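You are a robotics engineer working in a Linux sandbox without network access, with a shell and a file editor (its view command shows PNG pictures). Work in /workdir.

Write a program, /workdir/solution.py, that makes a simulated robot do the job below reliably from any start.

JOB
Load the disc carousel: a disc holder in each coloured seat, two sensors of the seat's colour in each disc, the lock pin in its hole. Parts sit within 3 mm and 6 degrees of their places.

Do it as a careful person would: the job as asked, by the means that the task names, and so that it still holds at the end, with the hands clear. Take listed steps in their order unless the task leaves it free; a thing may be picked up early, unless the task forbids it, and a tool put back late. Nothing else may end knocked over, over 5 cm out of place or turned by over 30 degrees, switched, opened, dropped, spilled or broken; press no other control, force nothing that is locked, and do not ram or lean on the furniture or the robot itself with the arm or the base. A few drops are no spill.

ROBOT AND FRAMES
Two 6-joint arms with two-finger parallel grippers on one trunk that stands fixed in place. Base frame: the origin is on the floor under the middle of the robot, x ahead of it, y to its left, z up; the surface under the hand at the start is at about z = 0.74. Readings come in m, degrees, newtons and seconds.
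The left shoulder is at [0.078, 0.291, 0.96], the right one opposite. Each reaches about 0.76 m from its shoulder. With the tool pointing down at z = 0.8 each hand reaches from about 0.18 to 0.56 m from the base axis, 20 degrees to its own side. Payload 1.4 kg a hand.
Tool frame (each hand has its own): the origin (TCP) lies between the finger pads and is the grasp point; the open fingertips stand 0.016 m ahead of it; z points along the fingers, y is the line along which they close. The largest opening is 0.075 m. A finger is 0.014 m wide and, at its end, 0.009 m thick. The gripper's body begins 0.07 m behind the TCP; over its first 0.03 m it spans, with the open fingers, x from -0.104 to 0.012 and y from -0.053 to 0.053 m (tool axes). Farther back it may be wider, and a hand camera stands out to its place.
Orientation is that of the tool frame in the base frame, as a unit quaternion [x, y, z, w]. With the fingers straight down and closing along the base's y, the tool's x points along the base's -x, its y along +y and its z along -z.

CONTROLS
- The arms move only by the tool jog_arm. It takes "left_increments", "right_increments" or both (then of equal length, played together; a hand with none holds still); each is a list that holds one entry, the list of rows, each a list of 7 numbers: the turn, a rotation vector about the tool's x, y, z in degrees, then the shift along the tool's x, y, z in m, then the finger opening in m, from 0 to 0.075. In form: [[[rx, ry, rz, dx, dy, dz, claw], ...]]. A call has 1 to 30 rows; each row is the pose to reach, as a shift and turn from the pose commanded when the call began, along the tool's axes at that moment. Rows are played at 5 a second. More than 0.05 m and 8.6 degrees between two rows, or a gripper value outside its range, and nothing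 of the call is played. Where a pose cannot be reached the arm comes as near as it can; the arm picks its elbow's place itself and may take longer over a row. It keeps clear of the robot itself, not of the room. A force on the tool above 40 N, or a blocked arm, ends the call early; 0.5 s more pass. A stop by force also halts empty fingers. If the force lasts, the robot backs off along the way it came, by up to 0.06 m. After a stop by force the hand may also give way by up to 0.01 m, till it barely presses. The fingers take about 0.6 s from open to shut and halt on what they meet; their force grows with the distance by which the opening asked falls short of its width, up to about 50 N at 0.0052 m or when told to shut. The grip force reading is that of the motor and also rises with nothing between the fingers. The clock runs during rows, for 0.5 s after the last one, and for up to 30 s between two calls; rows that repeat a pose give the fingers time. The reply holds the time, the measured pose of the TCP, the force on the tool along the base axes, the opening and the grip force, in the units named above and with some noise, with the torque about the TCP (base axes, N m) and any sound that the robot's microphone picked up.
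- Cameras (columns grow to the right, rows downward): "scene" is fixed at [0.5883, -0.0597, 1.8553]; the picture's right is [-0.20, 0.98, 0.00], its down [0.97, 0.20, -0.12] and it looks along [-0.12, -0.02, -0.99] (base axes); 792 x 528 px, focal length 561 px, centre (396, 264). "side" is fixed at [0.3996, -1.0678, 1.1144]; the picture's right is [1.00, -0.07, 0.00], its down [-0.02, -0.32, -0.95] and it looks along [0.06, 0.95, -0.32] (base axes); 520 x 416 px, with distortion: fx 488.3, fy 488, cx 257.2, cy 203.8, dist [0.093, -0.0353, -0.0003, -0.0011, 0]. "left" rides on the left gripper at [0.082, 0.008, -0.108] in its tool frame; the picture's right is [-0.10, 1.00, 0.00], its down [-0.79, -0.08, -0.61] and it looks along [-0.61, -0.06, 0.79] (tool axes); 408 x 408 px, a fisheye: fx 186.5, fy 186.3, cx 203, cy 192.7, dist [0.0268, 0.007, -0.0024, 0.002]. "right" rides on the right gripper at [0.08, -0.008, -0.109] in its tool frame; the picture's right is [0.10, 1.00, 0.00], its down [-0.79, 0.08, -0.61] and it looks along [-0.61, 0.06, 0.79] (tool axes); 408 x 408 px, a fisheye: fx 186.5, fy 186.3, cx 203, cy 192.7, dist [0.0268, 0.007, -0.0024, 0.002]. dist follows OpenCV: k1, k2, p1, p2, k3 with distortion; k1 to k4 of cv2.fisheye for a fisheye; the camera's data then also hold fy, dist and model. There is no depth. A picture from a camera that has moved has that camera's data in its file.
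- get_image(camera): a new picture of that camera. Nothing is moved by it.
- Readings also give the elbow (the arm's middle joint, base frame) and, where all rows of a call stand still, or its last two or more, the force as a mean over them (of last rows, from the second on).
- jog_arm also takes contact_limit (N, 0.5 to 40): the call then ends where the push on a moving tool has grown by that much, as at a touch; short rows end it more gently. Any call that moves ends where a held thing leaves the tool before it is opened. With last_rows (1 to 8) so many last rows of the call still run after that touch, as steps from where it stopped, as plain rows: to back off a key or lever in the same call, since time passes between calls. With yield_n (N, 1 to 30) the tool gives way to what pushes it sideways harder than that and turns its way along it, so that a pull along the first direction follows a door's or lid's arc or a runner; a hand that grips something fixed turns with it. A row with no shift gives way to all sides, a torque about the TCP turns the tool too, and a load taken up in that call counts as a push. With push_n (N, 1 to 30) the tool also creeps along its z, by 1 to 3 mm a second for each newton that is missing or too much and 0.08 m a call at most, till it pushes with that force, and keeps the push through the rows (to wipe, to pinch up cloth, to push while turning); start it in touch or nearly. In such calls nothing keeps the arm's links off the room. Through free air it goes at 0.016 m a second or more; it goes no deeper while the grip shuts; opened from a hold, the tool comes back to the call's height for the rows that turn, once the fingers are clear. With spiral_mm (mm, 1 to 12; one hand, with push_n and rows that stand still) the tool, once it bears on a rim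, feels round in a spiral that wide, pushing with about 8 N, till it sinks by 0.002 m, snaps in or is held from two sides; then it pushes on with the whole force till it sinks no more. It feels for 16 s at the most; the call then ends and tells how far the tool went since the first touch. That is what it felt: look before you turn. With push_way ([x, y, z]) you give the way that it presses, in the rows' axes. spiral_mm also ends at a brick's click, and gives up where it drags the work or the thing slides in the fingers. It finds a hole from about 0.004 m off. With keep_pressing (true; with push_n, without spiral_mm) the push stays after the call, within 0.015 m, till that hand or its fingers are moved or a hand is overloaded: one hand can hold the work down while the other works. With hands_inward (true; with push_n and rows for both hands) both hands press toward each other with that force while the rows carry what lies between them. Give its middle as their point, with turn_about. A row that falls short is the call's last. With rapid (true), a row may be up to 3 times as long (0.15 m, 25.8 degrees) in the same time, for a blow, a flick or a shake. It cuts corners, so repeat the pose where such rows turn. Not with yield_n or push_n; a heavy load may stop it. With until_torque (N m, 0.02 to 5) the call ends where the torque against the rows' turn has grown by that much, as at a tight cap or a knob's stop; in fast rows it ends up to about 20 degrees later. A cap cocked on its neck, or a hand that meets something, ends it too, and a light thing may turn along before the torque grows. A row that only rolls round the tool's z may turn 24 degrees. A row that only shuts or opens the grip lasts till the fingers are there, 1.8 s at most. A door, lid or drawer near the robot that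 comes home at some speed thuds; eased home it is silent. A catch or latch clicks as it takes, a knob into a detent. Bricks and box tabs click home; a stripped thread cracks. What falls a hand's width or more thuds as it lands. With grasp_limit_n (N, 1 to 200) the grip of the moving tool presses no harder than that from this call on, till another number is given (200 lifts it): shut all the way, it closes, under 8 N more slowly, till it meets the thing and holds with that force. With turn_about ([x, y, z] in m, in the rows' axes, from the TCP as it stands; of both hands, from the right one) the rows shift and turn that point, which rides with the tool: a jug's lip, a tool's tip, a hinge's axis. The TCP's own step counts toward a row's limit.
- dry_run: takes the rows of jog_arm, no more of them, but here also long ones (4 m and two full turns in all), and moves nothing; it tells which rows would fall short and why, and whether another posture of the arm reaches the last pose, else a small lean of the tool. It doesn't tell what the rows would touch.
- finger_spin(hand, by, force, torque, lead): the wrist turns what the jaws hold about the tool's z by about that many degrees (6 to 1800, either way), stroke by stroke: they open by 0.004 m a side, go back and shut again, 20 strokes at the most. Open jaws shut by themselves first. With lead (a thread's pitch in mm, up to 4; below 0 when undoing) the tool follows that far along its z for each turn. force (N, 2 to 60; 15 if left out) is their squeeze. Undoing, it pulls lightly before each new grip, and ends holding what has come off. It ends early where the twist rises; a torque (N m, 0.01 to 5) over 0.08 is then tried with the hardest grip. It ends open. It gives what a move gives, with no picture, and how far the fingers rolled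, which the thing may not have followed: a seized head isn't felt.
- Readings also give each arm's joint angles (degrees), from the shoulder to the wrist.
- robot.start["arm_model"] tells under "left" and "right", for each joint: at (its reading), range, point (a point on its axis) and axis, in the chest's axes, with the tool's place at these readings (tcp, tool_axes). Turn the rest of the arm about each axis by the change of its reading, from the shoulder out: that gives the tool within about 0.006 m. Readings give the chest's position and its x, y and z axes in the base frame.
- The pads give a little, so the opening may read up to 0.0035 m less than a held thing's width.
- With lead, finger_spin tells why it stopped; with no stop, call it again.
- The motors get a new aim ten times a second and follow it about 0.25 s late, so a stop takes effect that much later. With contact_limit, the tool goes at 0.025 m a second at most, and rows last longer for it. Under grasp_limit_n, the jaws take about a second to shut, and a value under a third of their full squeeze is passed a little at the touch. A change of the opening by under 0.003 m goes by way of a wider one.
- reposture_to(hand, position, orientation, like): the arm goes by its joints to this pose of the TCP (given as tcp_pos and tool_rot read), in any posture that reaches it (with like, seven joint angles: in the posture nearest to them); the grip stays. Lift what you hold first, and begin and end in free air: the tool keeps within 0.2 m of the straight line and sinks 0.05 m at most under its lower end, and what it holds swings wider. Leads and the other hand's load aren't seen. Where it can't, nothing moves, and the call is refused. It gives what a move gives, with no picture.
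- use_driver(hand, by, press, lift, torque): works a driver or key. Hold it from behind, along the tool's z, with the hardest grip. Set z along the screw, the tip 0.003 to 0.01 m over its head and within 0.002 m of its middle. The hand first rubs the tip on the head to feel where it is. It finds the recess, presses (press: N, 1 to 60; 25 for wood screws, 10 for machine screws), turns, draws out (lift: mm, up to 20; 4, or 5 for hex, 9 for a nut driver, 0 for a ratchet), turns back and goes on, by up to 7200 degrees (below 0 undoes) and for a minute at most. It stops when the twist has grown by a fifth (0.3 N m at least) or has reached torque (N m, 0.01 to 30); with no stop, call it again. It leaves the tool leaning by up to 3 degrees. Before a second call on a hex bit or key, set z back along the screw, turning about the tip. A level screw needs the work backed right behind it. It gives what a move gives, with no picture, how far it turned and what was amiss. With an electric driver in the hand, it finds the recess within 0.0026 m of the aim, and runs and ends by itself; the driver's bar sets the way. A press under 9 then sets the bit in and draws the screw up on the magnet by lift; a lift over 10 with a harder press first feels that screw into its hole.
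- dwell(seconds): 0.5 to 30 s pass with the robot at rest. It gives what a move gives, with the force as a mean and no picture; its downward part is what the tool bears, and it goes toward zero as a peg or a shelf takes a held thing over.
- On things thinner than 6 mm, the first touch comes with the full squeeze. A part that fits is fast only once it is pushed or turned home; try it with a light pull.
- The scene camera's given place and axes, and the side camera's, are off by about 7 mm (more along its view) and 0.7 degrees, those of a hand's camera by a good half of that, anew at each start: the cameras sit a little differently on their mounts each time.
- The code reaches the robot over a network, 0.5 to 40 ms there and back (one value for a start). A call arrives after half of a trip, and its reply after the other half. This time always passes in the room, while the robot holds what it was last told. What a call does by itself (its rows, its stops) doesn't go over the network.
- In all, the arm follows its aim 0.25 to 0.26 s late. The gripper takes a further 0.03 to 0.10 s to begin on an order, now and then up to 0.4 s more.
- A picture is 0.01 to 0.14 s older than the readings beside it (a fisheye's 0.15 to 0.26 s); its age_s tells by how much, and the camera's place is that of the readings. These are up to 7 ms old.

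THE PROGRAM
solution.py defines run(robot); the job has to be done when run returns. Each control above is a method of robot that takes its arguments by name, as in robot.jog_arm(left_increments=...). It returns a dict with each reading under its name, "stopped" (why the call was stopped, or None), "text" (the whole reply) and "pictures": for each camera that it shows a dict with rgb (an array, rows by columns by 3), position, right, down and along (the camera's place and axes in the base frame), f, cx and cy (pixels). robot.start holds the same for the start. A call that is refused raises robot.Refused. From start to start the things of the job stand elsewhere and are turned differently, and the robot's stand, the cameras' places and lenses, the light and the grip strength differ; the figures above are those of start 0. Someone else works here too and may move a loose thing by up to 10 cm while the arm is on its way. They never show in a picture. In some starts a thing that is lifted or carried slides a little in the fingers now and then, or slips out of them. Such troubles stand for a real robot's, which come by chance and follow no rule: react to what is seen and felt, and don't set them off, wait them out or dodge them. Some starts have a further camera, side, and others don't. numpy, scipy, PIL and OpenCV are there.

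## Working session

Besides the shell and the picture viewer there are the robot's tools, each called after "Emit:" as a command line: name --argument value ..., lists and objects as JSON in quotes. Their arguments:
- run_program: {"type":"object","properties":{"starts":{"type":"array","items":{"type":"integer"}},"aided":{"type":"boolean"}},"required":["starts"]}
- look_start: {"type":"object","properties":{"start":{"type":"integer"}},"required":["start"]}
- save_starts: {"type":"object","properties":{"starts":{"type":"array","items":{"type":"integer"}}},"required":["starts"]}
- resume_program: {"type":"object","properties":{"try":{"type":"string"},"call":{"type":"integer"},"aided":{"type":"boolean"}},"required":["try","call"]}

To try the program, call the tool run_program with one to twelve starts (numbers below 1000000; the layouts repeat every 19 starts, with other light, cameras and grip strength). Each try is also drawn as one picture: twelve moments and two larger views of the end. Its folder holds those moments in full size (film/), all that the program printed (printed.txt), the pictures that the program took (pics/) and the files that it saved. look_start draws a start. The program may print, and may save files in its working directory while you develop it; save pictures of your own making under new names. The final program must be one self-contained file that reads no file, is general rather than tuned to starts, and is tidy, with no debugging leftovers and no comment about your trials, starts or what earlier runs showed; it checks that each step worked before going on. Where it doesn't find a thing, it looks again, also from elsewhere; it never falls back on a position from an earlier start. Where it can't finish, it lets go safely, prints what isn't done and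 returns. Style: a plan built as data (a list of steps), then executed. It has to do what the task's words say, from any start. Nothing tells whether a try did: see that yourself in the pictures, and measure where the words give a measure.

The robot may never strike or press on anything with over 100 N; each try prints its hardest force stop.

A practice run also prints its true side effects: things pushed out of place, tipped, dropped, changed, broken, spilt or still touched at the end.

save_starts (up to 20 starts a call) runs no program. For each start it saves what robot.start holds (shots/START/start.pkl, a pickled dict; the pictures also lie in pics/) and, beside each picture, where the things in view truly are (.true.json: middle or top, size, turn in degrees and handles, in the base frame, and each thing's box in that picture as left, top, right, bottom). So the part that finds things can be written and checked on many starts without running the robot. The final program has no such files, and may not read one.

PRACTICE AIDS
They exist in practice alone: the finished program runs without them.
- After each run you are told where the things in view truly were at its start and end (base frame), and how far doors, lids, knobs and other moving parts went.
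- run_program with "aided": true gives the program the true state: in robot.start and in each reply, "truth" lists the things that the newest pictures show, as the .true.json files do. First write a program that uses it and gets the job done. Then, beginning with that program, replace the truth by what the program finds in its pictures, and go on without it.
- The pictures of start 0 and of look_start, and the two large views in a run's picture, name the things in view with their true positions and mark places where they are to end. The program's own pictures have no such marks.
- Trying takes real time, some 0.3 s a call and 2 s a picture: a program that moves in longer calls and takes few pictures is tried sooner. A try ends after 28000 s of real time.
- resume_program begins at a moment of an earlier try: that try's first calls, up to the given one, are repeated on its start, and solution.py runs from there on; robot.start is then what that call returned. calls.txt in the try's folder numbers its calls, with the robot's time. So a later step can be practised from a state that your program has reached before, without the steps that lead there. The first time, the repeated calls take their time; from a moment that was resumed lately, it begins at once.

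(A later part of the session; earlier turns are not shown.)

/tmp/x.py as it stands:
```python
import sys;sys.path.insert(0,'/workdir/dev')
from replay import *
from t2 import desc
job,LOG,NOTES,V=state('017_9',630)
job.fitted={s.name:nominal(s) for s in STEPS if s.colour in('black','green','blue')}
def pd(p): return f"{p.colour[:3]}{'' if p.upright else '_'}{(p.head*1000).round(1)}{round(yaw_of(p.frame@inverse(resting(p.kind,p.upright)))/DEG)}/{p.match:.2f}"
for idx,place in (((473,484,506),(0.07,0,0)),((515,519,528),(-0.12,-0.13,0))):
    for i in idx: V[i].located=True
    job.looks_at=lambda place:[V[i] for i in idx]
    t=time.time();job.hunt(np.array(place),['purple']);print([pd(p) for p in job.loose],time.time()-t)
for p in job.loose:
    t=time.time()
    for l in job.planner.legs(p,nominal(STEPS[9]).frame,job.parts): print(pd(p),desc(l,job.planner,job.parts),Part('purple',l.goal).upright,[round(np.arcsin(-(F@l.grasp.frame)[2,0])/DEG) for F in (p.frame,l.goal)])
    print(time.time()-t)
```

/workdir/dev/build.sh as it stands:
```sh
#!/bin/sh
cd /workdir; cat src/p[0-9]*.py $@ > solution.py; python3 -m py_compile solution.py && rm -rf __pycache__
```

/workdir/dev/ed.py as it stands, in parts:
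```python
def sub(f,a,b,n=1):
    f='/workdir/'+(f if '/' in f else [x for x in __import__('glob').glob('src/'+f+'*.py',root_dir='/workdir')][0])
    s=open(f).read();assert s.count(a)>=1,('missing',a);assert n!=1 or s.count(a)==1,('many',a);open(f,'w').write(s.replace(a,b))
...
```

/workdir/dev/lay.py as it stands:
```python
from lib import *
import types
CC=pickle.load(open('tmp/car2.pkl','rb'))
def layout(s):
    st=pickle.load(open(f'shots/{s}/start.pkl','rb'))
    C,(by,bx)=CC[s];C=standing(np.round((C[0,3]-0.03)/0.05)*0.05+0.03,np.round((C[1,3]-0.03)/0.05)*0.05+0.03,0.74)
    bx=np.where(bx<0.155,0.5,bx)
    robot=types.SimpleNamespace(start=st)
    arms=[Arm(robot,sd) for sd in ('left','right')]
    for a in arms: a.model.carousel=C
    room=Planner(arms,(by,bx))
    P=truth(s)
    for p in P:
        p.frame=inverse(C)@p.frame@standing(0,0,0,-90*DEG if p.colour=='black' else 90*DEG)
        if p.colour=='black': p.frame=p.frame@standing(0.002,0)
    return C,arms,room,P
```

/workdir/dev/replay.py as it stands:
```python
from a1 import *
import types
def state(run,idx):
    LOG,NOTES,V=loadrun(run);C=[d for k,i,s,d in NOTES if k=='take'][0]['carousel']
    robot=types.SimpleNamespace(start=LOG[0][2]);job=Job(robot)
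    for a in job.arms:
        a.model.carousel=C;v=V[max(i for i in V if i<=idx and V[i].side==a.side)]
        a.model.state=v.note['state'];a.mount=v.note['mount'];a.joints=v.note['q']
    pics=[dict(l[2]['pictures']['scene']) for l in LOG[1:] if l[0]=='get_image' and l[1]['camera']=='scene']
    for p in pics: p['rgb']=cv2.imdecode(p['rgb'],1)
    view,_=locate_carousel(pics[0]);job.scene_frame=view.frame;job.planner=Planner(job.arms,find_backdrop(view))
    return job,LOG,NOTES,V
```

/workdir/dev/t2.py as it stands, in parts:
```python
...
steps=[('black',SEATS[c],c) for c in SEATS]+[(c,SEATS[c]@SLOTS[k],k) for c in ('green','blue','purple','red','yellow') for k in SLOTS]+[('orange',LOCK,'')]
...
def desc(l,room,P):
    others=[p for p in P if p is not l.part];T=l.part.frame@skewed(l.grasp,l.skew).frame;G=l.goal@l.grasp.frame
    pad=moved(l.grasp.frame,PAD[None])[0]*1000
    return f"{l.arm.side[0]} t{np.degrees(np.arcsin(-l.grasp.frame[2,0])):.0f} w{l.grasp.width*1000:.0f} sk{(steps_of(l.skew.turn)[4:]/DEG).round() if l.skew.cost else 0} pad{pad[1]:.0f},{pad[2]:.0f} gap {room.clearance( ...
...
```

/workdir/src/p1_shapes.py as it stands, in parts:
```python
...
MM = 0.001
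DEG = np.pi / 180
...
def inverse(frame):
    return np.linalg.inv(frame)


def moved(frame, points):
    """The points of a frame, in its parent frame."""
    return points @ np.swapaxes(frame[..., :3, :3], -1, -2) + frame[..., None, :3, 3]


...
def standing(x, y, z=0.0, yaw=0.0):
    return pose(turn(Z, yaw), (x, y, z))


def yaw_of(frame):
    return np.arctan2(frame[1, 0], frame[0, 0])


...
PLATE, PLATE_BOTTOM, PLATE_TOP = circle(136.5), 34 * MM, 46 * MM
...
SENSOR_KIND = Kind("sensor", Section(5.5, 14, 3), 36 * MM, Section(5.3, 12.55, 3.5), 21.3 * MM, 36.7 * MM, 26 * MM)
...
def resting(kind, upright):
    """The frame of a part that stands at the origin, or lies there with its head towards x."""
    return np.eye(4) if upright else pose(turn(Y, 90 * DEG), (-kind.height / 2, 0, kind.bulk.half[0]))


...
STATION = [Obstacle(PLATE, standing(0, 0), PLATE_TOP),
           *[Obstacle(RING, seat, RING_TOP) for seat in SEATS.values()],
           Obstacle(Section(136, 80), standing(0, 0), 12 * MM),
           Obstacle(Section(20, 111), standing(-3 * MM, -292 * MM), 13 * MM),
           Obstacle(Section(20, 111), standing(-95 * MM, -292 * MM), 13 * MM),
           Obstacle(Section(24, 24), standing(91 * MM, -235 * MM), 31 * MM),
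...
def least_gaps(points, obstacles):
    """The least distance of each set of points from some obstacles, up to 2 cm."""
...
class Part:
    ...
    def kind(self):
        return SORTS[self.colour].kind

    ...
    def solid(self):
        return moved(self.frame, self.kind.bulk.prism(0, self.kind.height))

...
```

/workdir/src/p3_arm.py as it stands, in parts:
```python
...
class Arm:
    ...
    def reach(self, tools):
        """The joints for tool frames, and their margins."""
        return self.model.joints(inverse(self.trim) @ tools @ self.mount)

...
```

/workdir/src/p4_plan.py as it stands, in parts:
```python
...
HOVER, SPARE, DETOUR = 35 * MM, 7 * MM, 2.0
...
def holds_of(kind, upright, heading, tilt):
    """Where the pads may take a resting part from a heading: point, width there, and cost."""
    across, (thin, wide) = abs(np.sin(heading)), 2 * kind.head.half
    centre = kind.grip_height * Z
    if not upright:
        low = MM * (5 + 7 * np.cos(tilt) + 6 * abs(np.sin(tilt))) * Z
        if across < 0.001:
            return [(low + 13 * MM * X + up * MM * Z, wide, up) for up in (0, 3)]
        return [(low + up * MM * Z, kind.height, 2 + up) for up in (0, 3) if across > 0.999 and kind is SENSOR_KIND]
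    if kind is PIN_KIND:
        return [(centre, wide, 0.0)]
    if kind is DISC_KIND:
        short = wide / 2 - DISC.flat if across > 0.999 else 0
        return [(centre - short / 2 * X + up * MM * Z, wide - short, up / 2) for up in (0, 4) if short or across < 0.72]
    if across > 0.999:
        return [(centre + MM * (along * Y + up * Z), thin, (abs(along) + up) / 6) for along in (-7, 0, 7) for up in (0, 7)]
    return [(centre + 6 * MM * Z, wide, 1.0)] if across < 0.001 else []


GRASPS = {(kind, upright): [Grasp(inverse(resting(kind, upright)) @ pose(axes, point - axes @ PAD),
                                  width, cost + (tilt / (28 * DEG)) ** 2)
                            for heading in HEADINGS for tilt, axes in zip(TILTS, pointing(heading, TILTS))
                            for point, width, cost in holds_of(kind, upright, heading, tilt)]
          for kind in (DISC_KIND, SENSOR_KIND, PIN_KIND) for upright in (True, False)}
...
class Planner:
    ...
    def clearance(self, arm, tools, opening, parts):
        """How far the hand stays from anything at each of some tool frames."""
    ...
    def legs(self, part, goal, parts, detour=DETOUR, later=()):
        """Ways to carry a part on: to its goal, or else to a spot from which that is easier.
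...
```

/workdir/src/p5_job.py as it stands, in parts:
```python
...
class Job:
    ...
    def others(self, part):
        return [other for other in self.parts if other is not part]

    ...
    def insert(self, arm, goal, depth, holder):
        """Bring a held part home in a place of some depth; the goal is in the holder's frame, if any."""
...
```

```bash
cd /workdir; cat src/p2_vision.py
```

```text
# ---------------------------------------------------------------- pictures

def camera_pose(picture):
    axes = np.c_[picture["right"], picture["down"], picture["along"]]
    return pose(Rotation.from_matrix(axes).as_matrix(), picture["position"])


class View:
    """A picture, its camera's pose, and which of its pixels are hidden."""

    def __init__(self, picture, frame):
        self.lens, self.frame, self.located = picture, frame, False
        self.rgb = picture["rgb"].astype(np.float32)
        self.border = np.zeros(self.rgb.shape[:2], np.uint8)
        if picture.get("model") == "fisheye":
            rows, columns = np.indices(self.border.shape)
            self.border[np.hypot(columns - picture["cx"], rows - picture["cy"]) > 1.16 * picture["f"]] = 1
        self.hidden = self.border.copy()

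    def pixels(self, points):
        """Where points given in the camera's frame show."""
        lens, across, depth = self.lens, points[..., :2], points[..., 2:]
        focal = np.array([lens["f"], lens.get("fy", lens["f"])])
        centre = np.array([lens["cx"], lens["cy"]])
        if lens.get("model") != "fisheye":
            return focal * across / np.maximum(depth, MM) + centre - 0.5
        radius = np.hypot(across[..., :1], across[..., 1:]) + 1e-12
        angle = np.minimum(np.arctan2(radius, depth), 1.6)
        return focal * across / radius * angle * np.polyval([*lens["dist"][::-1], 1], angle ** 2) + centre

    def project(self, points):
        return self.pixels((points - self.frame[:3, 3]) @ self.frame[:3, :3])

    def cover(self, solids):
        """A mask of the pixels of convex solids, each given by its corners."""
        mask = np.zeros_like(self.hidden)
        for corners in solids:
            outline = cv2.convexHull(np.rint(self.project(corners) * 16).astype(np.int32))
            cv2.fillConvexPoly(mask, outline, 1, shift=4)
        return mask

    def sample(self, pixels, hidden):
        """The colours at pixels, and whether they are in sight."""
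        pixels = pixels.astype(np.float32)
        colours = cv2.remap(self.rgb, pixels, None, cv2.INTER_CUBIC)
        return colours, cv2.remap(hidden, pixels, None, cv2.INTER_NEAREST, borderValue=1) == 0

    def plan(self, low, high, height, step):
        """A level plane's grid points and their pixels; rows run along x."""
        x, y = [np.arange(a, b, step) for a, b in zip(low, high)]
        grid = np.stack(np.broadcast_arrays(x[:, None], y[None, :], height), -1)
        return grid, self.project(grid)


def hand_solids(tool, opening):
    fingers = finger_points(opening, FINGER[:, 0], 2)
    pieces = [finger[k:k + 2].reshape(-1, 3) for finger in fingers for k in range(len(FINGER) - 1)]
    return [moved(tool, piece) for piece in pieces + [BODY]]


def ring_solids(colour):
    inner, outer = SEAT.points[::6], RING.points[::6]
    return [moved(SEATS[colour], np.array([(*rim[k - n], z) for rim in (inner, outer) for n in (0, 1)
                                           for z in (0, SEAT_DEPTH)])) for k in range(len(inner))]


# ---------------------------------------------------------------- edges

# An edge is a row: point, direction along it, direction outward, and the tint that fades outward.
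BRIGHT = np.ones(3) / np.sqrt(3)


def tint_of(colour):
    paint = SORTS[colour].paint
    return -BRIGHT if paint is None else unit(paint - np.mean(paint))


def edge_rows(points, along, outward, tint):
    return np.stack(np.broadcast_arrays(points, along, outward, tint), 1)


def level_edges(points, heights, normals, tint):
    outward = np.c_[normals, np.zeros(len(normals))]
    return edge_rows(np.c_[points, heights], np.cross(Z, outward), outward, tint)


def moved_edges(frame, edges):
    edges = edges.copy()
    edges[:, :3] = edges[:, :3] @ frame[:3, :3].T
    edges[:, 0] += frame[:3, 3]
    return edges


def solid_edges(section, low, high, eye, tint):
    """The outline of a prism as it is seen from a point."""
    facing = ((eye[:2] - section.points) * section.normals).sum(1) > 0
    foot, top = [level_edges(section.points, np.full(len(facing), z), section.normals, tint) for z in (low, high)]
    foot[:, 2], top[facing, 2] = -Z, Z
    edges = [foot[::3][facing[::3]], top[::3][facing[::3] != (eye[2] > high)]]
    heights = np.arange(low + 2 * MM, high - 1.5 * MM, 2.5 * MM)
    for index in np.flatnonzero(facing != np.roll(facing, 1)):
        points = np.c_[np.tile(section.points[index], (len(heights), 1)), heights]
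        side = unit(np.cross(np.r_[eye[:2] - section.points[index], 0], Z))
        edges.append(edge_rows(points, Z, side * np.sign(side[:2] @ section.points[index]), tint))
    return np.concatenate(edges)


def pocket_edges(section, low, high, eye, tint):
    """The outline of what is seen of a pocket's floor; the tint is the floor's."""
    near = ((eye[:2] - section.points) * section.normals).sum(1) > 0
    own, other = np.where(near, high, low), np.where(near, low, high)
    through = eye[:2] + (section.points - eye[:2]) * ((eye[2] - other) / (eye[2] - own))[:, None]
    seen = section.gap(through) < -np.where(near, 0.1, 0.05) * (high - low)
    return level_edges(section.points, own, section.normals, tint)[::3][seen[::3]]


def seat_edges(eye):
    """The edges of the five coloured rings and of the black ring round the lock's hole."""
    edges = []
    for colour, seat in SEATS.items():
        local = moved(inverse(seat), eye[None])[0]
        ring = solid_edges(RING, 5 * MM, 6.4 * MM, local, tint_of(colour))
        floor = pocket_edges(SEAT, 3.6 * MM, 5.5 * MM, local, -tint_of(colour))
        edges.append(moved_edges(seat, np.concatenate([ring, floor])))
    for section, tint in ((LOCK_RING, -BRIGHT), (LOCK_HOLE, BRIGHT)):
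        heights = np.full(len(section.points), LOCK_DEPTH + 0.3 * MM)
        edges.append(moved_edges(LOCK, level_edges(section.points, heights, section.normals, tint)[::6]))
    return np.concatenate(edges)


def part_edges(colour, eye, seated=False):
    """The edges of a part in its own frame, for an eye given in that frame."""
    kind = SORTS[colour].kind
    edges = solid_edges(kind.head, kind.head_low, kind.head_top, eye, tint_of(colour))
    if kind is not DISC_KIND:
        return edges
    x, y, z = edges[:, 0].T
    marked = (x > DISC.flat - MM) & (np.abs(y) < 12.5 * MM) & (z > kind.head_low)
    edges = [edges[~marked & ~(seated & (z < kind.head_top))]]
    mark = solid_edges(MARK, 0, 0, moved(inverse(MARK_PLACE), eye[None])[0], BRIGHT)
    edges.append(moved_edges(MARK_PLACE, mark[mark[:, 2, 0] < 0.5]))
    for slot in SLOTS.values():
        local = moved(inverse(slot), eye[None])[0]
        edges.append(moved_edges(slot, pocket_edges(SLOT, 0.3 * MM, SLOT_DEPTH - 0.8 * MM, local, BRIGHT))[::2])
    return np.concatenate(edges)


def finger_edges(opening):
    """The outline of the fingers as the hand's camera sees it, in the tool frame."""
    heights = np.arange(13, -42, -2.5) * MM
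    near, far, thickness = finger_at(heights)
    outer = np.c_[near, opening / 2 + thickness, heights]
    inner = np.c_[far, np.full(len(far), opening / 2), heights][heights > -28 * MM]
    tip = np.array([[near[0], opening / 2 + 1.2 * MM, FINGER[0, 0]]])
    edges = np.concatenate([edge_rows(outer, np.gradient(outer, axis=0), Y, -BRIGHT),
                            edge_rows(inner, np.gradient(inner, axis=0), -Y, -BRIGHT),
                            edge_rows(tip, Y, Z, -BRIGHT)])
    mirrored = edges.copy()
    mirrored[:, :3, 1] *= -1
    return np.concatenate([edges, mirrored])


def trace(view, hidden, frame, edges, reach):
    """Look across each edge, up to reach pixels, for the fall of its tint.

    The frame is the edges' in the camera's. Gives the edges' points that were found,
    the pixels and normals at which they were, and how many edges were in sight.
    """
    points = moved(frame, edges[:, 0])
    start = view.pixels(points)
    along, outward = [view.pixels(points + 1e-5 * unit(edges[:, k]) @ frame[:3, :3].T) - start
                      for k in (1, 2)]
    normals = unit(along[:, ::-1] * (1, -1))
    normals *= np.sign((normals * outward).sum(1, keepdims=True))
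    offsets = np.arange(-reach - 2, reach + 2.01, 0.25)
    colours, seen = view.sample(start[:, None] + offsets[:, None] * normals[:, None], hidden)
    tinted = (colours * edges[:, None, 3]).sum(-1)
    fall = -4 * ndimage.gaussian_filter1d(tinted, 2.5, axis=1, order=1)
    seen = ndimage.minimum_filter1d(seen.astype(np.uint8), 13, axis=1) > 0
    peaks = (fall >= np.roll(fall, 1, 1)) & (fall >= np.roll(fall, -1, 1)) & (fall > 4) & seen
    merit = np.where(peaks & (np.abs(offsets) <= reach), fall / (1 + (offsets / reach) ** 2), 0)
    found = np.flatnonzero(merit.max(1) > 0)
    best = merit[found].argmax(1)
    before, at, after = [fall[found, best + k] for k in (-1, 0, 1)]
    offset = offsets[best] + 0.125 * (before - after) / (before - 2 * at + after - 1e-9)
    pixels = start[found] + offset[:, None] * normals[found]
    return edges[found, 0], pixels, normals[found], seen[:, len(offsets) // 2].sum()


Fit = namedtuple("Fit", "steps information matched seen share")


def fit_edges(sights, spread, reaches):
    """The six-vector, near zero by the given spread, that lays edges on their pictures.

    A sight is a view, its hidden pixels, a function from six-vectors to the edges' frames
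    in the camera's frame, and a function from the eye's place in that frame to the edges.
    """
    spread = np.diag(spread) if np.ndim(spread) == 1 else spread
    state, probes = np.zeros(6), np.vstack([np.zeros(6), 1e-6 * np.eye(6)])
    for reach in reaches:
        traces = []
        for view, hidden, frames, edges in sights:
            frame = frames(spread @ state)
            traces.append(trace(view, hidden, frame, edges(inverse(frame)[:3, 3]), reach))
        for _ in range(3):
            misses = np.hstack([((view.pixels(moved(frames(spread @ state + probes), points))
                                  - pixels) * normals).sum(-1)
                                for (view, _, frames, _), (points, pixels, normals, _) in zip(sights, traces)])
            miss, slopes = misses[0], (misses[1:] - misses[0]) / 1e-6
            tolerance = reach / 4
            weights = 1 / (tolerance ** 2 + miss ** 2) / 4
            information = (slopes * weights) @ slopes.T
            state = state - np.linalg.solve(spread.T @ information @ spread + np.eye(6),
                                            spread.T @ (slopes @ (weights * miss)) + state)
    matched, seen = (np.abs(miss) < 0.8).sum(), sum(traced[3] for traced in traces)
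    return Fit(spread @ state, information, matched, seen, matched / max(seen, 1))


def fit_part(view, hidden, colour, frame, spread, reaches, seated=False):
    """A part's frame fitted to its edges; the spread is along and about its own axes."""
    relative = inverse(view.frame) @ frame
    sight = (view, hidden, lambda steps: relative @ nudge(steps), lambda eye: part_edges(colour, eye, seated))
    fit = fit_edges([sight], np.array(spread), reaches)
    return frame @ nudge(fit.steps), fit


# ---------------------------------------------------------------- finding things

def peak_of(scores):
    return np.unravel_index(scores.argmax(), scores.shape)


def round_kernel(inner, outer, step):
    span = np.arange(-round(outer / step), round(outer / step) + 1) * step
    radius = np.hypot(span[:, None], span[None, :])
    kernel = ((radius >= inner) & (radius <= outer)).astype(np.float32)
    return kernel / kernel.sum()


def find_seats(view, centre, half, yaws):
    """The carousel's frame, roughly, from where the five coloured rings show."""
    step = 3 * MM
    grid, pixels = view.plan(np.subtract(centre, half), np.add(centre, half), RING_TOP, step)
    colours, seen = view.sample(pixels, view.hidden)
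    rings = {}
    for colour in SEATS:
        tinted = (colours @ tint_of(colour) * seen).astype(np.float32)
        band, inside, outside = [cv2.filter2D(tinted, -1, round_kernel(a * MM, b * MM, step))
                                 for a, b in ((29.5, 37.5), (0, 25), (40, 44))]
        rings[colour] = np.sqrt(np.maximum(band - (inside + outside) / 2, 0))
    best = (-1, None)
    for yaw in yaws:
        scores = sum(ndimage.shift(rings[colour], -(turn(Z, yaw) @ seat[:3, 3])[:2] / step, order=0)
                     for colour, seat in SEATS.items())
        if scores.max() > best[0]:
            best = (scores.max(), standing(*grid[peak_of(scores)][:2], 0, yaw))
    return best[1]


def table_colour(view, hidden):
    """The table's colour in a view."""
    _, pixels = view.plan((-0.17, -0.5), (0.2, 0.5), 0, 8 * MM)
    colours, seen = view.sample(pixels, hidden)
    colours = colours[seen & (colours.min(-1) > 50)]
    if len(colours) < 50:
        return np.array([140.0, 160.0, 175.0])
    warmth = colours[:, 0] / colours[:, 2]
    return np.median(colours[warmth <= np.percentile(warmth, 60)], 0)


def likeness(colours, table, colour):
    """How well pixels agree with a sort of part, or with the table: from 0 to 1."""
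    relative = (np.maximum(colours, 0) + 4) / (table + 4)
    red, green, blue = np.moveaxis(relative, -1, 0)
    brightness = (red + green + blue) / 3
    chroma = ((2 * red - green - blue) / np.sqrt(6) + 1j * (green - blue) / np.sqrt(2)) / brightness
    if colour in ("table", "black"):
        plain = np.clip(3 - np.abs(chroma) / 0.04, 0, 1) * np.clip((brightness - 0.4) / 0.15, 0, 1)
        dark = np.clip((0.9 - brightness) / 0.12, 0, 1) * np.clip(5 - np.abs(chroma) / 0.1, 0, 1)
        return plain if colour == "table" else dark * (1 - plain)
    sort = SORTS[colour]
    off_hue = np.abs(np.angle(chroma * np.exp(-1j * sort.hue * DEG))) / DEG
    leeway = 11 if abs(sort.hue) < 45 else 22
    return np.clip(np.abs(chroma) / sort.saturation * 4 - 1.3, 0, 1) * np.clip(2 - off_hue / leeway, 0, 1)


def within(view, pixels, corners):
    """How far pixels belong to a convex solid: from 0 to 1."""
    outline = cv2.convexHull(view.project(corners).astype(np.float32))[:, 0]
    normals = unit(np.roll(outline, -1, 0) - outline)[:, ::-1] * (1, -1)
    return np.clip(0.5 - (pixels @ normals.T - (outline * normals).sum(1)).max(1, initial=-np.inf), 0, 1)


def overlap(view, hidden, table, colour, frames):
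    """How well a part at each of some frames explains the colours round its head: from 0 to 1."""
    kind, centre = SORTS[colour].kind, Part(colour, frames[0]).head
    half = kind.head.half.max() + 12 * MM
    _, pixels = view.plan(centre[:2] - half, centre[:2] + half, centre[2], half / 20)
    colours, seen = view.sample(pixels, hidden)
    alike = likeness(colours, table, colour)[seen]
    scores = []
    for frame in frames:
        inside = within(view, pixels[seen], moved(frame, kind.head.prism(kind.head_low, kind.head_top)))
        if kind is SENSOR_KIND and (inverse(frame) @ view.frame)[2, 3] < kind.head_low:
            inside *= 1 - within(view, pixels[seen], moved(frame, kind.head.prism(0, kind.head_low)))
        scores.append(np.minimum(inside, alike).sum() / (np.maximum(inside, alike).sum() + 1e-6))
    return np.array(scores) * min(1.0, seen.mean() / 0.6)


def mark_yaw(view, hidden, frame):
    """The yaw at which a disc's white mark and slots show best."""
    yaws = np.arange(0, 360, 4) * DEG
    mark = box_points((23, -9, 20), (24, 9, 20), (2, 7, 1))
    beside = np.vstack([box_points((19, side * 16, 20), (21, side * 17, 20), (2, 2, 1)) for side in (-1, 1)]
                       + [box_points((-23.5, -9, 20), (-25, 9, 20), (2, 5, 1)),
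                          box_points((0, -20, 20), (0, 20, 20), (1, 9, 1))])
    frames = pose(turn(Z, yaws), frame[:3, 3])
    levels = []
    for points in (mark, beside):
        colours, seen = view.sample(view.project(moved(frames, points)), hidden)
        levels.append((colours.min(-1) * seen).sum(1) / np.maximum(seen.sum(1), 4))
    return yaws[np.argmax(levels[0] - levels[1])]


def examine(view, hidden, table, colour, frame):
    """The part that stands about at a frame, fitted to its outline."""
    kind = SORTS[colour].kind
    ray = view.frame[:3, 3] - frame[:3, 3]
    grain, steep = np.linalg.norm(ray) / view.lens["f"], max(unit(ray)[2], 0.05)
    reach, error = np.clip(4 * MM / grain, 2, 6), (grain + (1 - steep) * (1 if view.located else 4) * MM) / steep
    if kind is DISC_KIND:
        frame = standing(*frame[:3, 3], mark_yaw(view, hidden, frame))
        frame, _ = fit_part(view, hidden, colour, frame, (4 * MM, 4 * MM, 0, 0, 0, 0), (reach, 2))
        frame = standing(*frame[:3, 3], mark_yaw(view, hidden, frame))
    elif kind is SENSOR_KIND:
        frames = [standing(*frame[:3, 3], yaw) for yaw in np.arange(0, 180, 12) * DEG]
        frame = frames[overlap(view, hidden, table, colour, frames).argmax()]
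    spread = (3 * MM, 3 * MM, 0, 0, 0, 0 if kind is PIN_KIND else 10 * DEG)
    frame, fit = fit_part(view, hidden, colour, frame, spread, (reach, 2.5, 2, 1.5))
    return Part(colour, frame, error, overlap(view, hidden, table, colour, [frame])[0] * np.sqrt(fit.share), view)


def bare(view, hidden, table, points):
    """The share of some points at which a view shows the bare table."""
    colours, seen = view.sample(view.project(points)[None], hidden)
    return (likeness(colours, table, "table") * seen).mean()


def vanished(view, hidden, table, part):
    kind = part.kind
    return bare(view, hidden, table, moved(part.frame, kind.head.prism(kind.head_low, kind.head_top) * (0.6, 0.6, 1))) > 0.7


def find_parts(view, hidden, table, low, high):
    """The parts that stand on the table within a rectangle, with how well each matches."""
    step, rim = 2 * MM, 50 * MM
    plans, parts = {}, []
    for colour in SORTS:
        kind = SORTS[colour].kind
        if kind not in plans:
            grid, pixels = view.plan(np.subtract(low, rim), np.add(high, rim), head_of(kind)[2], step)
            shown, seen = view.sample(pixels, hidden)
            size = kind.head.half.max()
            around = round_kernel(size + 6 * MM, size + 16 * MM, step)
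            on_table = cv2.filter2D(likeness(shown, table, "table") * seen, -1, around) > 0.2
            inside = ((grid[..., :2] > low) & (grid[..., :2] < high)).all(-1)
            plans[kind] = grid, shown, seen, inside & on_table, size, around
        grid, shown, seen, possible, size, around = plans[kind]
        alike = likeness(shown, table, colour) * seen
        scores = cv2.filter2D(alike, -1, round_kernel(0, size, step)) - cv2.filter2D(alike, -1, around)
        scores = cv2.GaussianBlur(scores, (0, 0), 1.5) * possible
        for _ in range(SORTS[colour].count + 2):
            if scores.max() < 0.25:
                break
            centre = grid[peak_of(scores)]
            scores[np.linalg.norm(grid - centre, axis=-1) < 1.6 * size] = 0
            parts.append(examine(view, hidden, table, colour, standing(*centre[:2])))
    return parts


def find_blobs(sights, colour, low, high, count=3):
    """Places at any height at which several views agree on a part's colour.

    A sight is a view, its hidden pixels and the table's colour in it.
    """
    step, size = 3 * MM, SORTS[colour].kind.head.half.mean()
    kernels = round_kernel(0, size, step), round_kernel(size + 9 * MM, size + 18 * MM, step)
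    heights, grids, scores = np.arange(3, 93, 3) * MM, [], []
    for height in heights:
        score = 0
        for view, hidden, table in sights:
            grid, pixels = view.plan(low, high, height, step)
            colours, seen = view.sample(pixels, hidden)
            alike = likeness(colours, table, colour) * seen
            inside, around = [cv2.filter2D(alike, -1, kernel) for kernel in kernels]
            score = score + np.maximum(inside - around, 0) / len(sights)
        grids.append(grid)
        scores.append(cv2.GaussianBlur(score, (0, 0), 1))
    grids, scores, blobs = np.array(grids), ndimage.gaussian_filter1d(scores, 1, axis=0, mode="nearest"), []
    while len(blobs) < count and scores.max() > 0.3:
        blobs.append(grids[peak_of(scores)])
        scores[np.linalg.norm((grids - blobs[-1])[..., :2], axis=-1) < 2.5 * size] = 0
    return blobs


def examine_stray(sights, colour, head, obstacles):
    """The part whose head is about at a place, standing or lying on whatever is there."""
    def fitted(frame, reaches):
        tilt = 6 * DEG if kind is DISC_KIND else 0
        spread = np.kron(np.eye(2), frame[:3, :3].T) @ np.diag([5 * MM] * 3 + [tilt, tilt, 10 * DEG])
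        fit = fit_edges([(view, hidden, lambda steps, view=view: inverse(view.frame) @ frame @ nudge(steps),
                          lambda eye: part_edges(colour, eye)) for view, hidden, _ in sights], spread, reaches)
        return frame @ nudge(fit.steps)

    def merit(part):
        body = moved(part.frame, kind.head.prism(3 * MM, kind.height / 3) * (0.3, 0.3, 1))
        gap = min(part.solid[:, 2].min(), least_gaps(part.solid[None], obstacles)[0])
        return part.match - np.mean([bare(*sight, body) for sight in sights]) / 2 - min(abs(gap) / (40 * MM), 0.3)

    kind, parts = SORTS[colour].kind, []
    for upright in (True,) if kind is DISC_KIND else (True, False):
        rotations = turn(Z, np.arange(0, 360, 10) * DEG) @ resting(kind, upright)[:3, :3]
        frames = pose(rotations, head - rotations @ head_of(kind))
        if kind is DISC_KIND:
            frame = fitted(frames[0], (6, 4, 3))
            frames = [standing(*frame[:3, 3], mark_yaw(view, hidden, frame)) for view, hidden, _ in sights]
        else:
            scores = sum(overlap(*sight, colour, frames) for sight in sights)
            frames = frames[[scores.argmax(), scores.argmax() - 18]]
        for frame in frames:
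            frame = fitted(frame, (4, 3, 2, 1.5))
            matches = sorted(overlap(*sight, colour, [frame])[0] for sight in sights)
            parts.append(Part(colour, frame, MM, np.mean(matches[-2:])))
    part = max(parts, key=merit)
    if part.solid[:, 2].min() < 4 * MM and abs(part.frame[2, 2] - part.upright) < 0.003:
        part.frame = levelled(part.frame, resting(kind, part.upright))
    return part


def find_backdrop(view):
    """Where the free table ends behind the carousel, at the instruction card: x for each y."""
    hidden = view.hidden | view.cover([PLATE.prism(0, RING_TOP)])
    grid, pixels = view.plan((0.14, -0.7), (0.5, 0.7), 0, 2 * MM)
    colours, seen = view.sample(pixels, hidden)
    other = seen & (likeness(colours, table_colour(view, hidden), "table") < 0.5)
    other = ndimage.binary_opening(ndimage.binary_closing(other, np.ones((3, 3))), np.ones((10, 45)))
    other[-1] = True
    ends = grid[other.argmax(0), 0, 0]
    middle = np.abs(grid[0, :, 1]) < 0.35
    return grid[0, middle, 1], ndimage.minimum_filter1d(ends, 11)[middle]


def locate_carousel(picture):
    """The scene camera's view in the carousel's frame, and that frame in the base frame."""
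    table = standing(0, 0, TABLE_HEIGHT)
    view = View(picture, inverse(table) @ camera_pose(picture))
    rough = find_seats(view, (0.42, 0.0), (0.36, 0.5), np.arange(-180, 180, 3) * DEG)
    relative = inverse(view.frame) @ rough
    sight = (view, view.hidden, lambda steps: relative @ nudge(steps), seat_edges)
    fit = fit_edges([sight], np.array([6 * MM, 6 * MM, 0, 0, 0, 3 * DEG]), (4, 3, 2, 2))
    view.frame = inverse(relative @ nudge(fit.steps))
    return (view, table @ rough @ nudge(fit.steps)) if fit.matched > 120 else None
```

```bash
cd /workdir; export OMP_NUM_THREADS=1 OPENBLAS_NUM_THREADS=1; cat >> /tmp/x.py <<'E'
p=job.loose[-1];others=job.others(p)
print(moved(p.frame,np.array([[0,0,0],[0,0,0.036]]))*1000, PLATE.gap(moved(p.frame,np.array([[0,0,0],[0,0,0.036]])))*1000)
for arm in job.arms:
  gs=GRASPS[p.kind,False]
  tools=p.frame@np.array([g.frame for g in gs])
  j,m=arm.reach(tools)
  for g,t,mm_,jj in zip(gs,tools,m,j):
    if mm_>0:
      gap=job.planner.clearance(arm,t[None],g.width+SPARE,others)[0]
      if gap>-0.006: print(arm.side,round(g.width*1000),round(np.arcsin(-t[2,0])/DEG),round(np.arctan2(-t[1,0],-t[0,0])/DEG),round(mm_/DEG),round(gap*1000,1))
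E
python3 /tmp/x.py; cat dev/t2.py
```

```text
['pur_[100.7  94.9  50.8]46/0.90'] 1.5854525566101074
['pur_[100.7  94.9  50.8]46/0.90', 'pur_[ -87.9 -119.2    5.5]153/0.92'] 1.1806225776672363
pur_[100.7  94.9  50.8]46/0.90 l t-0 w36 sk0 pad0,18 gap 4/11 elb 43/128 c7.5 ->[-0.14  0.18] False [22, 22]
pur_[100.7  94.9  50.8]46/0.90 l t-0 w36 sk0 pad0,18 gap 4/11 elb 43/123 c7.5 ->[-0.09  0.18] False [22, 22]
pur_[100.7  94.9  50.8]46/0.90 l t-0 w36 sk0 pad0,18 gap 4/11 elb 43/113 c7.5 ->[-0.04  0.19] False [22, 22]
pur_[100.7  94.9  50.8]46/0.90 l t-0 w36 sk0 pad0,18 gap 4/11 elb 43/131 c7.5 ->[-0.14  0.22] False [22, 22]
pur_[100.7  94.9  50.8]46/0.90 l t-0 w36 sk0 pad0,18 gap 4/11 elb 43/125 c7.5 ->[-0.09  0.23] False [22, 22]
pur_[100.7  94.9  50.8]46/0.90 l t-0 w36 sk0 pad0,18 gap 4/11 elb 43/115 c7.5 ->[-0.04  0.24] False [22, 22]
pur_[100.7  94.9  50.8]46/0.90 l t-0 w36 sk0 pad0,18 gap 4/11 elb 43/114 c7.6 ->[-0.1   0.16] False [22, 22]
pur_[100.7  94.9  50.8]46/0.90 l t-0 w36 sk0 pad0,18 gap 4/11 elb 43/117 c8.8 ->[-0.1   0.21] False [22, 22]
pur_[100.7  94.9  50.8]46/0.90 l t-0 w36 sk0 pad0,18 gap 4/11 elb 43/103 c9.5 ->[-0.06  0.2 ] False [22, 22]
pur_[100.7  94.9  50.8]46/0.90 l t-66 w25 sk0 pad0,31 gap 4/4 elb 29/98 c12.8 ->[-0.11  0.13] False [-24, -24]
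pur_[100.7  94.9  50.8]46/0.90 l t-66 w25 sk0 pad0,31 gap 4/11 elb 29/103 c11.1 ->[-0.11  0.27] False [-24, -24]
pur_[100.7  94.9  50.8]46/0.90 l t-66 w25 sk0 pad0,31 gap 4/11 elb 29/88 c11.1 ->[-0.06  0.25] False [-24, -24]
2.9702723026275635
1.530263900756836
[[ -62.1338 -132.4974    5.5   ]
 [ -94.1011 -115.9417    5.5   ]] [ 9.8426 12.8234]
right 36 22 63 45 -5.0
right 36 28 63 48 -3.8
right 36 28 63 48 -3.2
right 36 33 63 50 -1.5
right 36 33 63 50 -1.5
right 36 37 63 49 -0.2
right 36 37 63 49 -0.2
right 36 41 63 46 0.7
right 36 41 63 46 0.7
right 36 45 63 43 0.7
right 36 45 63 43 0.7
right 36 50 63 40 0.7
right 36 50 63 40 0.7
from lay import *
steps=[('black',SEATS[c],c) for c in SEATS]+[(c,SEATS[c]@SLOTS[k],k) for c in ('green','blue','purple','red','yellow') for k in SLOTS]+[('orange',LOCK,'')]
FULL=[Part(c,g) for c,g,_ in steps[:-1]]
def desc(l,room,P):
    others=[p for p in P if p is not l.part];T=l.part.frame@skewed(l.grasp,l.skew).frame;G=l.goal@l.grasp.frame
    pad=moved(l.grasp.frame,PAD[None])[0]*1000
    return f"{l.arm.side[0]} t{np.degrees(np.arcsin(-l.grasp.frame[2,0])):.0f} w{l.grasp.width*1000:.0f} sk{(steps_of(l.skew.turn)[4:]/DEG).round() if l.skew.cost else 0} pad{pad[1]:.0f},{pad[2]:.0f} gap {room.clearance(l.arm,T[None],l.grasp.width+SPARE,others)[0]*1000:.0f}/{room.clearance(l.arm,G[None],l.grasp.width+SPARE,others)[0]*1000:.0f} elb {l.arm.reach(T)[0][2]/DEG:.0f}/{l.arm.reach(G)[0][2]/DEG:.0f} c{l.cost:.1f}"+('' if l.last else f" ->{l.goal[:2,3].round(2)}")
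def simulate(C,arms,room,P,show=5):
    done=[];bad=0
    for p in P:
        if p.kind is DISC_KIND: continue
        o=[q for q in P if q is not p]
        now,then=room.takes(p,o)[0].min(),room.takes(p,o+FULL)[0].min()
        if then>now+3:
            goal=[g for c,g,_ in steps if c==p.colour][0]
            L=[l for l in room.legs(p,goal,P,-99,FULL) if not l.last]
            if L: l=min(L,key=lambda l:l.cost);print('   early',p.colour,(C@p.frame)[:2,3].round(2),round(now,1),round(then,1),desc(l,room,P));p.frame=l.goal
    for col,goal,nm in steps:
        for n in range(3):
            L=[l for p in P if p.colour==col and p not in done for l in room.legs(p,goal,P,DETOUR*(1+n))]
            if not L:
                p=[p for p in P if p.colour==col and p not in done][0];bad+=1
                print('   IMPOSSIBLE',col,nm,(C@p.frame)[:2,3].round(3),p.frame[:2,3].round(3),round(yaw_of(p.frame)/DEG),'take',room.takes(p,[q for q in P if q is not p])[0].min());p.frame=goal;done.append(p);break
            l=min(L,key=lambda l:l.cost)
            if l.cost>show or not l.last: print('  ',col,nm,(C@l.part.frame)[:2,3].round(2),desc(l,room,P))
            l.part.frame=l.goal
            if l.last: done.append(l.part);break
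    return bad
if __name__=='__main__':
  for s in map(int,sys.argv[1:]):
    t=time.time();C,arms,room,P=layout(s);print('==',s,C[:2,3]);simulate(C,arms,room,P);print('  t',round(time.time()-t,1),flush=True)
```

```bash
cd /workdir; export OMP_NUM_THREADS=1 OPENBLAS_NUM_THREADS=1; cat dev/ed.py dev/lay.py; python3 - <<'E'
import sys;sys.path.insert(0,'dev')
from ed import *
sub('p4','''        return [(low + up * MM * Z, kind.height, 2 + up) for up in (0, 3) if across > 0.999 and kind is SENSOR_KIND]
''','''        return [(low + along * MM * Y, kind.height, 2 + abs(along) / 4) for along in (-9, 0, 9)
                if across > 0.999 and kind is SENSOR_KIND]
''')
E
sh dev/build.sh dev/wrap.py
cat > dev/t7.py <<'E'
from t2 import *
rng=np.random.default_rng(int(sys.argv[1]))
def pd(p): return f"{p.colour[:3]}{'' if p.upright else '_'}{(p.head*1000).round()}{round(yaw_of(p.frame@inverse(resting(p.kind,p.upright)))/DEG)}"
for n in range(int(sys.argv[2])):
    s=rng.integers(19);C,arms,room,P=layout(s);k=rng.integers(5,16)
    fitted=[Part(c,g) for c,g,_ in steps[:k]];col,goal,_=steps[k]
    cand=[p for p in P if p.colour==col][0]
    left=[c for c,_,_ in steps[k+1:]];loose=[]
    for p in P:
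        if p is not cand and p.colour in left: left.remove(p.colour);loose.append(p)
    for _ in range(200):
        f=rng.uniform(0,1);xy=cand.frame[:2,3]*(1-f)+goal[:2,3]*f+rng.normal(0,0.02,2)
        on=np.linalg.norm(xy)<0.125
        part=Part(col,standing(*xy,PLATE_TOP*on,rng.uniform(0,6.28))@resting(cand.kind,False))
        if least_gaps(part.solid[None]+0.0005*Z,(STATION[1:] if on or 1 else STATION)+[p.obstacle for p in fitted+loose])[0]>0 and (on or np.linalg.norm(xy)>0.135): break
    parts=fitted+loose+[part];t=time.time();print('==',s,k,pd(part),'rim',round(PLATE.gap(part.solid).min()*1000))
    for m in range(5):
        L=room.legs(part,goal,parts,DETOUR*(1+m))
        if not L: print('   IMPOSSIBLE');break
        l=min(L,key=lambda l:l.cost);print('    ',desc(l,room,parts),Part(col,l.goal).upright,[round(np.arcsin(-(F@l.grasp.frame)[2,0])/DEG) for F in (part.frame,l.goal)]);part.frame=l.goal
        if l.last: break
    print('    t',round(time.time()-t,1))
E
python3 dev/t7.py 1 10 > /tmp/o1 & python3 dev/t7.py 2 10 > /tmp/o2; wait; cat /tmp/o1 /tmp/o2
```

```text
def sub(f,a,b,n=1):
    f='/workdir/'+(f if '/' in f else [x for x in __import__('glob').glob('src/'+f+'*.py',root_dir='/workdir')][0])
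    s=open(f).read();assert s.count(a)>=1,('missing',a);assert n!=1 or s.count(a)==1,('many',a);open(f,'w').write(s.replace(a,b))
def between(f,a,b,new):
    f='/workdir/'+(f if '/' in f else [x for x in __import__('glob').glob('src/'+f+'*.py',root_dir='/workdir')][0])
    s=open(f).read();i=s.index(a);j=s.index(b,i) if b else len(s);open(f,'w').write(s[:i]+new+s[j:])
from lib import *
import types
CC=pickle.load(open('tmp/car2.pkl','rb'))
def layout(s):
    st=pickle.load(open(f'shots/{s}/start.pkl','rb'))
    C,(by,bx)=CC[s];C=standing(np.round((C[0,3]-0.03)/0.05)*0.05+0.03,np.round((C[1,3]-0.03)/0.05)*0.05+0.03,0.74)
    bx=np.where(bx<0.155,0.5,bx)
    robot=types.SimpleNamespace(start=st)
    arms=[Arm(robot,sd) for sd in ('left','right')]
    for a in arms: a.model.carousel=C
    room=Planner(arms,(by,bx))
    P=truth(s)
    for p in P:
        p.frame=inverse(C)@p.frame@standing(0,0,0,-90*DEG if p.colour=='black' else 90*DEG)
        if p.colour=='black': p.frame=p.frame@standing(0.002,0)
    return C,arms,room,P
== 8 10 pur_[  59. -181.    6.]-59 rim 23
     r t82 w25 sk0 pad0,31 gap 9/11 elb 102/74 c3.6 ->[-0.13  0.15] False [8, 8]
     l t58 w25 sk0 pad0,31 gap 11/16 elb 129/129 c1.3 ->[-0.08  0.2 ] True [-32, 58]
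     r t8 w11 sk0 pad0,26 gap 13/7 elb 59/55 c0.7 True [8, 8]
    t 3.7
== 18 8 blu_[ 140. -317.    6.]152 rim 196
     r t-90 w25 sk0 pad0,31 gap 4/11 elb 39/61 c5.3 ->[-0.01  0.2 ] False [0, 0]
     r t58 w25 sk0 pad0,31 gap 11/11 elb 57/142 c1.4 ->[-0.09  0.2 ] True [-32, 58]
     r t-0 w11 sk0 pad0,26 gap 20/7 elb 82/91 c0.6 True [0, 0]
    t 2.8
== 10 11 red_[-138. -254.    6.]-63 rim 125
     r t0 w36 sk0 pad0,18 gap 2/11 elb 133/58 c8.4 ->[-0.05  0.19] False [-16, -16]
     l t58 w25 sk0 pad0,31 gap 11/16 elb 122/129 c1.3 ->[-0.08  0.2 ] True [-32, 58]
     r t-0 w11 sk0 pad0,26 gap 20/10 elb 65/58 c0.1 True [0, 0]
    t 4.6
== 8 6 gre_[-116. -151.    6.]64 rim 45
     r t82 w25 sk0 pad0,31 gap 11/11 elb 145/74 c3.5 ->[-0.13  0.15] False [8, 8]
     l t58 w25 sk0 pad0,31 gap 11/16 elb 129/129 c1.3 ->[-0.08  0.2 ] True [-32, 58]
     r t-0 w11 sk0 pad0,26 gap 20/7 elb 65/124 c0.6 True [0, 0]
    t 4.1
== 10 9 pur_[-146. -175.    6.]38 rim 82
     r t-0 w36 sk0 pad0,18 gap 5/8 elb 144/58 c6.8 ->[-0.13  0.21] False [-16, -16]
     l t58 w25 sk0 pad0,31 gap 11/16 elb 130/129 c1.3 ->[-0.08  0.2 ] True [-32, 58]
     r t-0 w11 sk0 pad0,26 gap 20/10 elb 65/58 c0.1 True [0, 0]
    t 5.5
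== 6 11 red_[-128. -150.    6.]155 rim 42
     r t-82 w25 sk0 pad0,31 gap 7/11 elb 136/105 c4.0 ->[ 0.06 -0.28] False [-8, -8]
     r t58 w25 sk0 pad0,31 gap 11/17 elb 78/89 c1.3 ->[0.02 0.2 ] True [-32, 58]
     l t-0 w11 sk0 pad0,26 gap 20/10 elb 97/52 c0.2 True [0, 0]
    t 3.8
== 16 14 yel_[-175. -154.    6.]92 rim 82
   IMPOSSIBLE
    t 1.0
== 5 5 gre_[ -54. -100.   52.]131 rim -39
     r t-74 w25 sk0 pad0,31 gap 4/11 elb 120/68 c4.9 ->[-0.06  0.25] False [16, 16]
     l t58 w25 sk0 pad0,31 gap 11/16 elb 128/121 c1.3 ->[-0.09  0.18] True [-32, 58]
     r t-0 w11 sk0 pad0,26 gap 20/10 elb 68/110 c0.1 True [0, 0]
    t 2.5
== 5 9 pur_[ 147. -239.    6.]-10 rim 115
   IMPOSSIBLE
    t 0.8
== 16 13 yel_[-137. -210.    6.]-78 rim 84
     r t0 w36 sk0 pad0,18 gap 1/11 elb 143/65 c10.2 ->[0.01 0.19] False [-16, -16]
     l t58 w25 sk0 pad0,31 gap 11/16 elb 105/136 c1.3 ->[-0.1   0.16] True [-32, 58]
     r t-8 w11 sk0 pad0,26 gap 7/9 elb 103/99 c0.7 True [-8, -8]
    t 2.3
== 15 7 blu_[  36. -171.    6.]-144 rim 15
     r t-74 w25 sk0 pad0,31 gap 7/11 elb 118/80 c4.1 ->[-0.01  0.22] False [16, 16]
     l t58 w25 sk0 pad0,31 gap 11/15 elb 121/126 c1.3 ->[-0.12  0.16] True [-32, 58]
     r t-8 w11 sk0 pad0,26 gap 14/9 elb 96/80 c0.2 True [-8, -8]
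    t 2.9
== 15 13 yel_[ 111. -317.    6.]-123 rim 171
     r t58 w25 sk0 pad0,31 gap 4/8 elb 86/131 c2.8 ->[-0.04  0.2 ] True [-32, 58]
     l t-0 w11 sk0 pad0,26 gap 14/10 elb 98/79 c0.1 True [0, 0]
    t 0.9
== 5 11 red_[-39. 102.  52.]169 rim -53
     r t-68 w25 sk0 pad0,31 gap 3/11 elb 95/99 c5.8 ->[-0.11  0.23] False [22, 22]
     l t58 w25 sk0 pad0,31 gap 11/16 elb 98/111 c1.3 ->[-0.12  0.16] True [-32, 58]
     r t8 w11 sk0 pad0,26 gap 20/9 elb 88/62 c0.2 True [8, 8]
    t 3.2
== 10 12 red_[-159. -294.    6.]-42 rim 179
     r t58 w25 sk0 pad0,31 gap 4/16 elb 117/89 c2.5 ->[0.02 0.2 ] True [-32, 58]
     l t-0 w11 sk0 pad0,26 gap 15/7 elb 97/57 c0.6 True [0, 0]
    t 1.5
== 9 12 red_[157. -93.   6.]36 rim 23
     r t57 w25 sk0 pad0,31 gap 5/11 elb 46/77 c6.1 ->[-0.14  0.16] False [33, 33]
     l t58 w25 sk0 pad0,31 gap 11/13 elb 75/160 c1.3 ->[-0.12  0.16] True [-32, 58]
     l t16 w11 sk0 pad0,26 gap 20/7 elb 119/62 c0.9 True [16, 16]
    t 3.7
== 9 5 gre_[-125. -170.    6.]-137 rim 44
     r t0 w36 sk0 pad0,18 gap 4/11 elb 110/69 c6.8 ->[-0.12  0.1 ] False [-8, -8]
     l t58 w25 sk0 pad0,31 gap 11/13 elb 115/160 c1.3 ->[-0.12  0.16] True [-32, 58]
     l t16 w11 sk0 pad0,26 gap 20/9 elb 119/57 c0.6 True [16, 16]
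    t 3.3
== 11 10 pur_[117. -66.  52.]-26 rim -31
     r t62 w25 sk0 pad0,31 gap 5/11 elb 43/60 c5.7 ->[-0.13  0.15] False [28, 28]
     l t58 w25 sk0 pad0,31 gap 11/16 elb 105/155 c1.3 ->[-0.08  0.2 ] True [-32, 58]
     l t-16 w11 sk0 pad0,26 gap 8/7 elb 101/51 c1.6 True [-16, -16]
    t 4.7
== 4 13 yel_[-180. -295.    6.]-62 rim 183
     r t58 w25 sk0 pad0,31 gap 4/9 elb 103/143 c2.8 ->[-0.04  0.2 ] True [-32, 58]
     l t-0 w11 sk0 pad0,26 gap 14/10 elb 86/60 c0.1 True [0, 0]
    t 1.3
== 9 6 gre_[ -71. -124.    6.]115 rim -9
   IMPOSSIBLE
    t 1.6
== 4 5 gre_[-146. -397.    6.]-119 rim 255
     r t58 w25 sk0 pad0,31 gap 11/9 elb 89/143 c1.6 ->[-0.04  0.2 ] True [-32, 58]
     r t-0 w11 sk0 pad0,26 gap 20/10 elb 82/125 c0.1 True [0, 0]
    t 1.3
```

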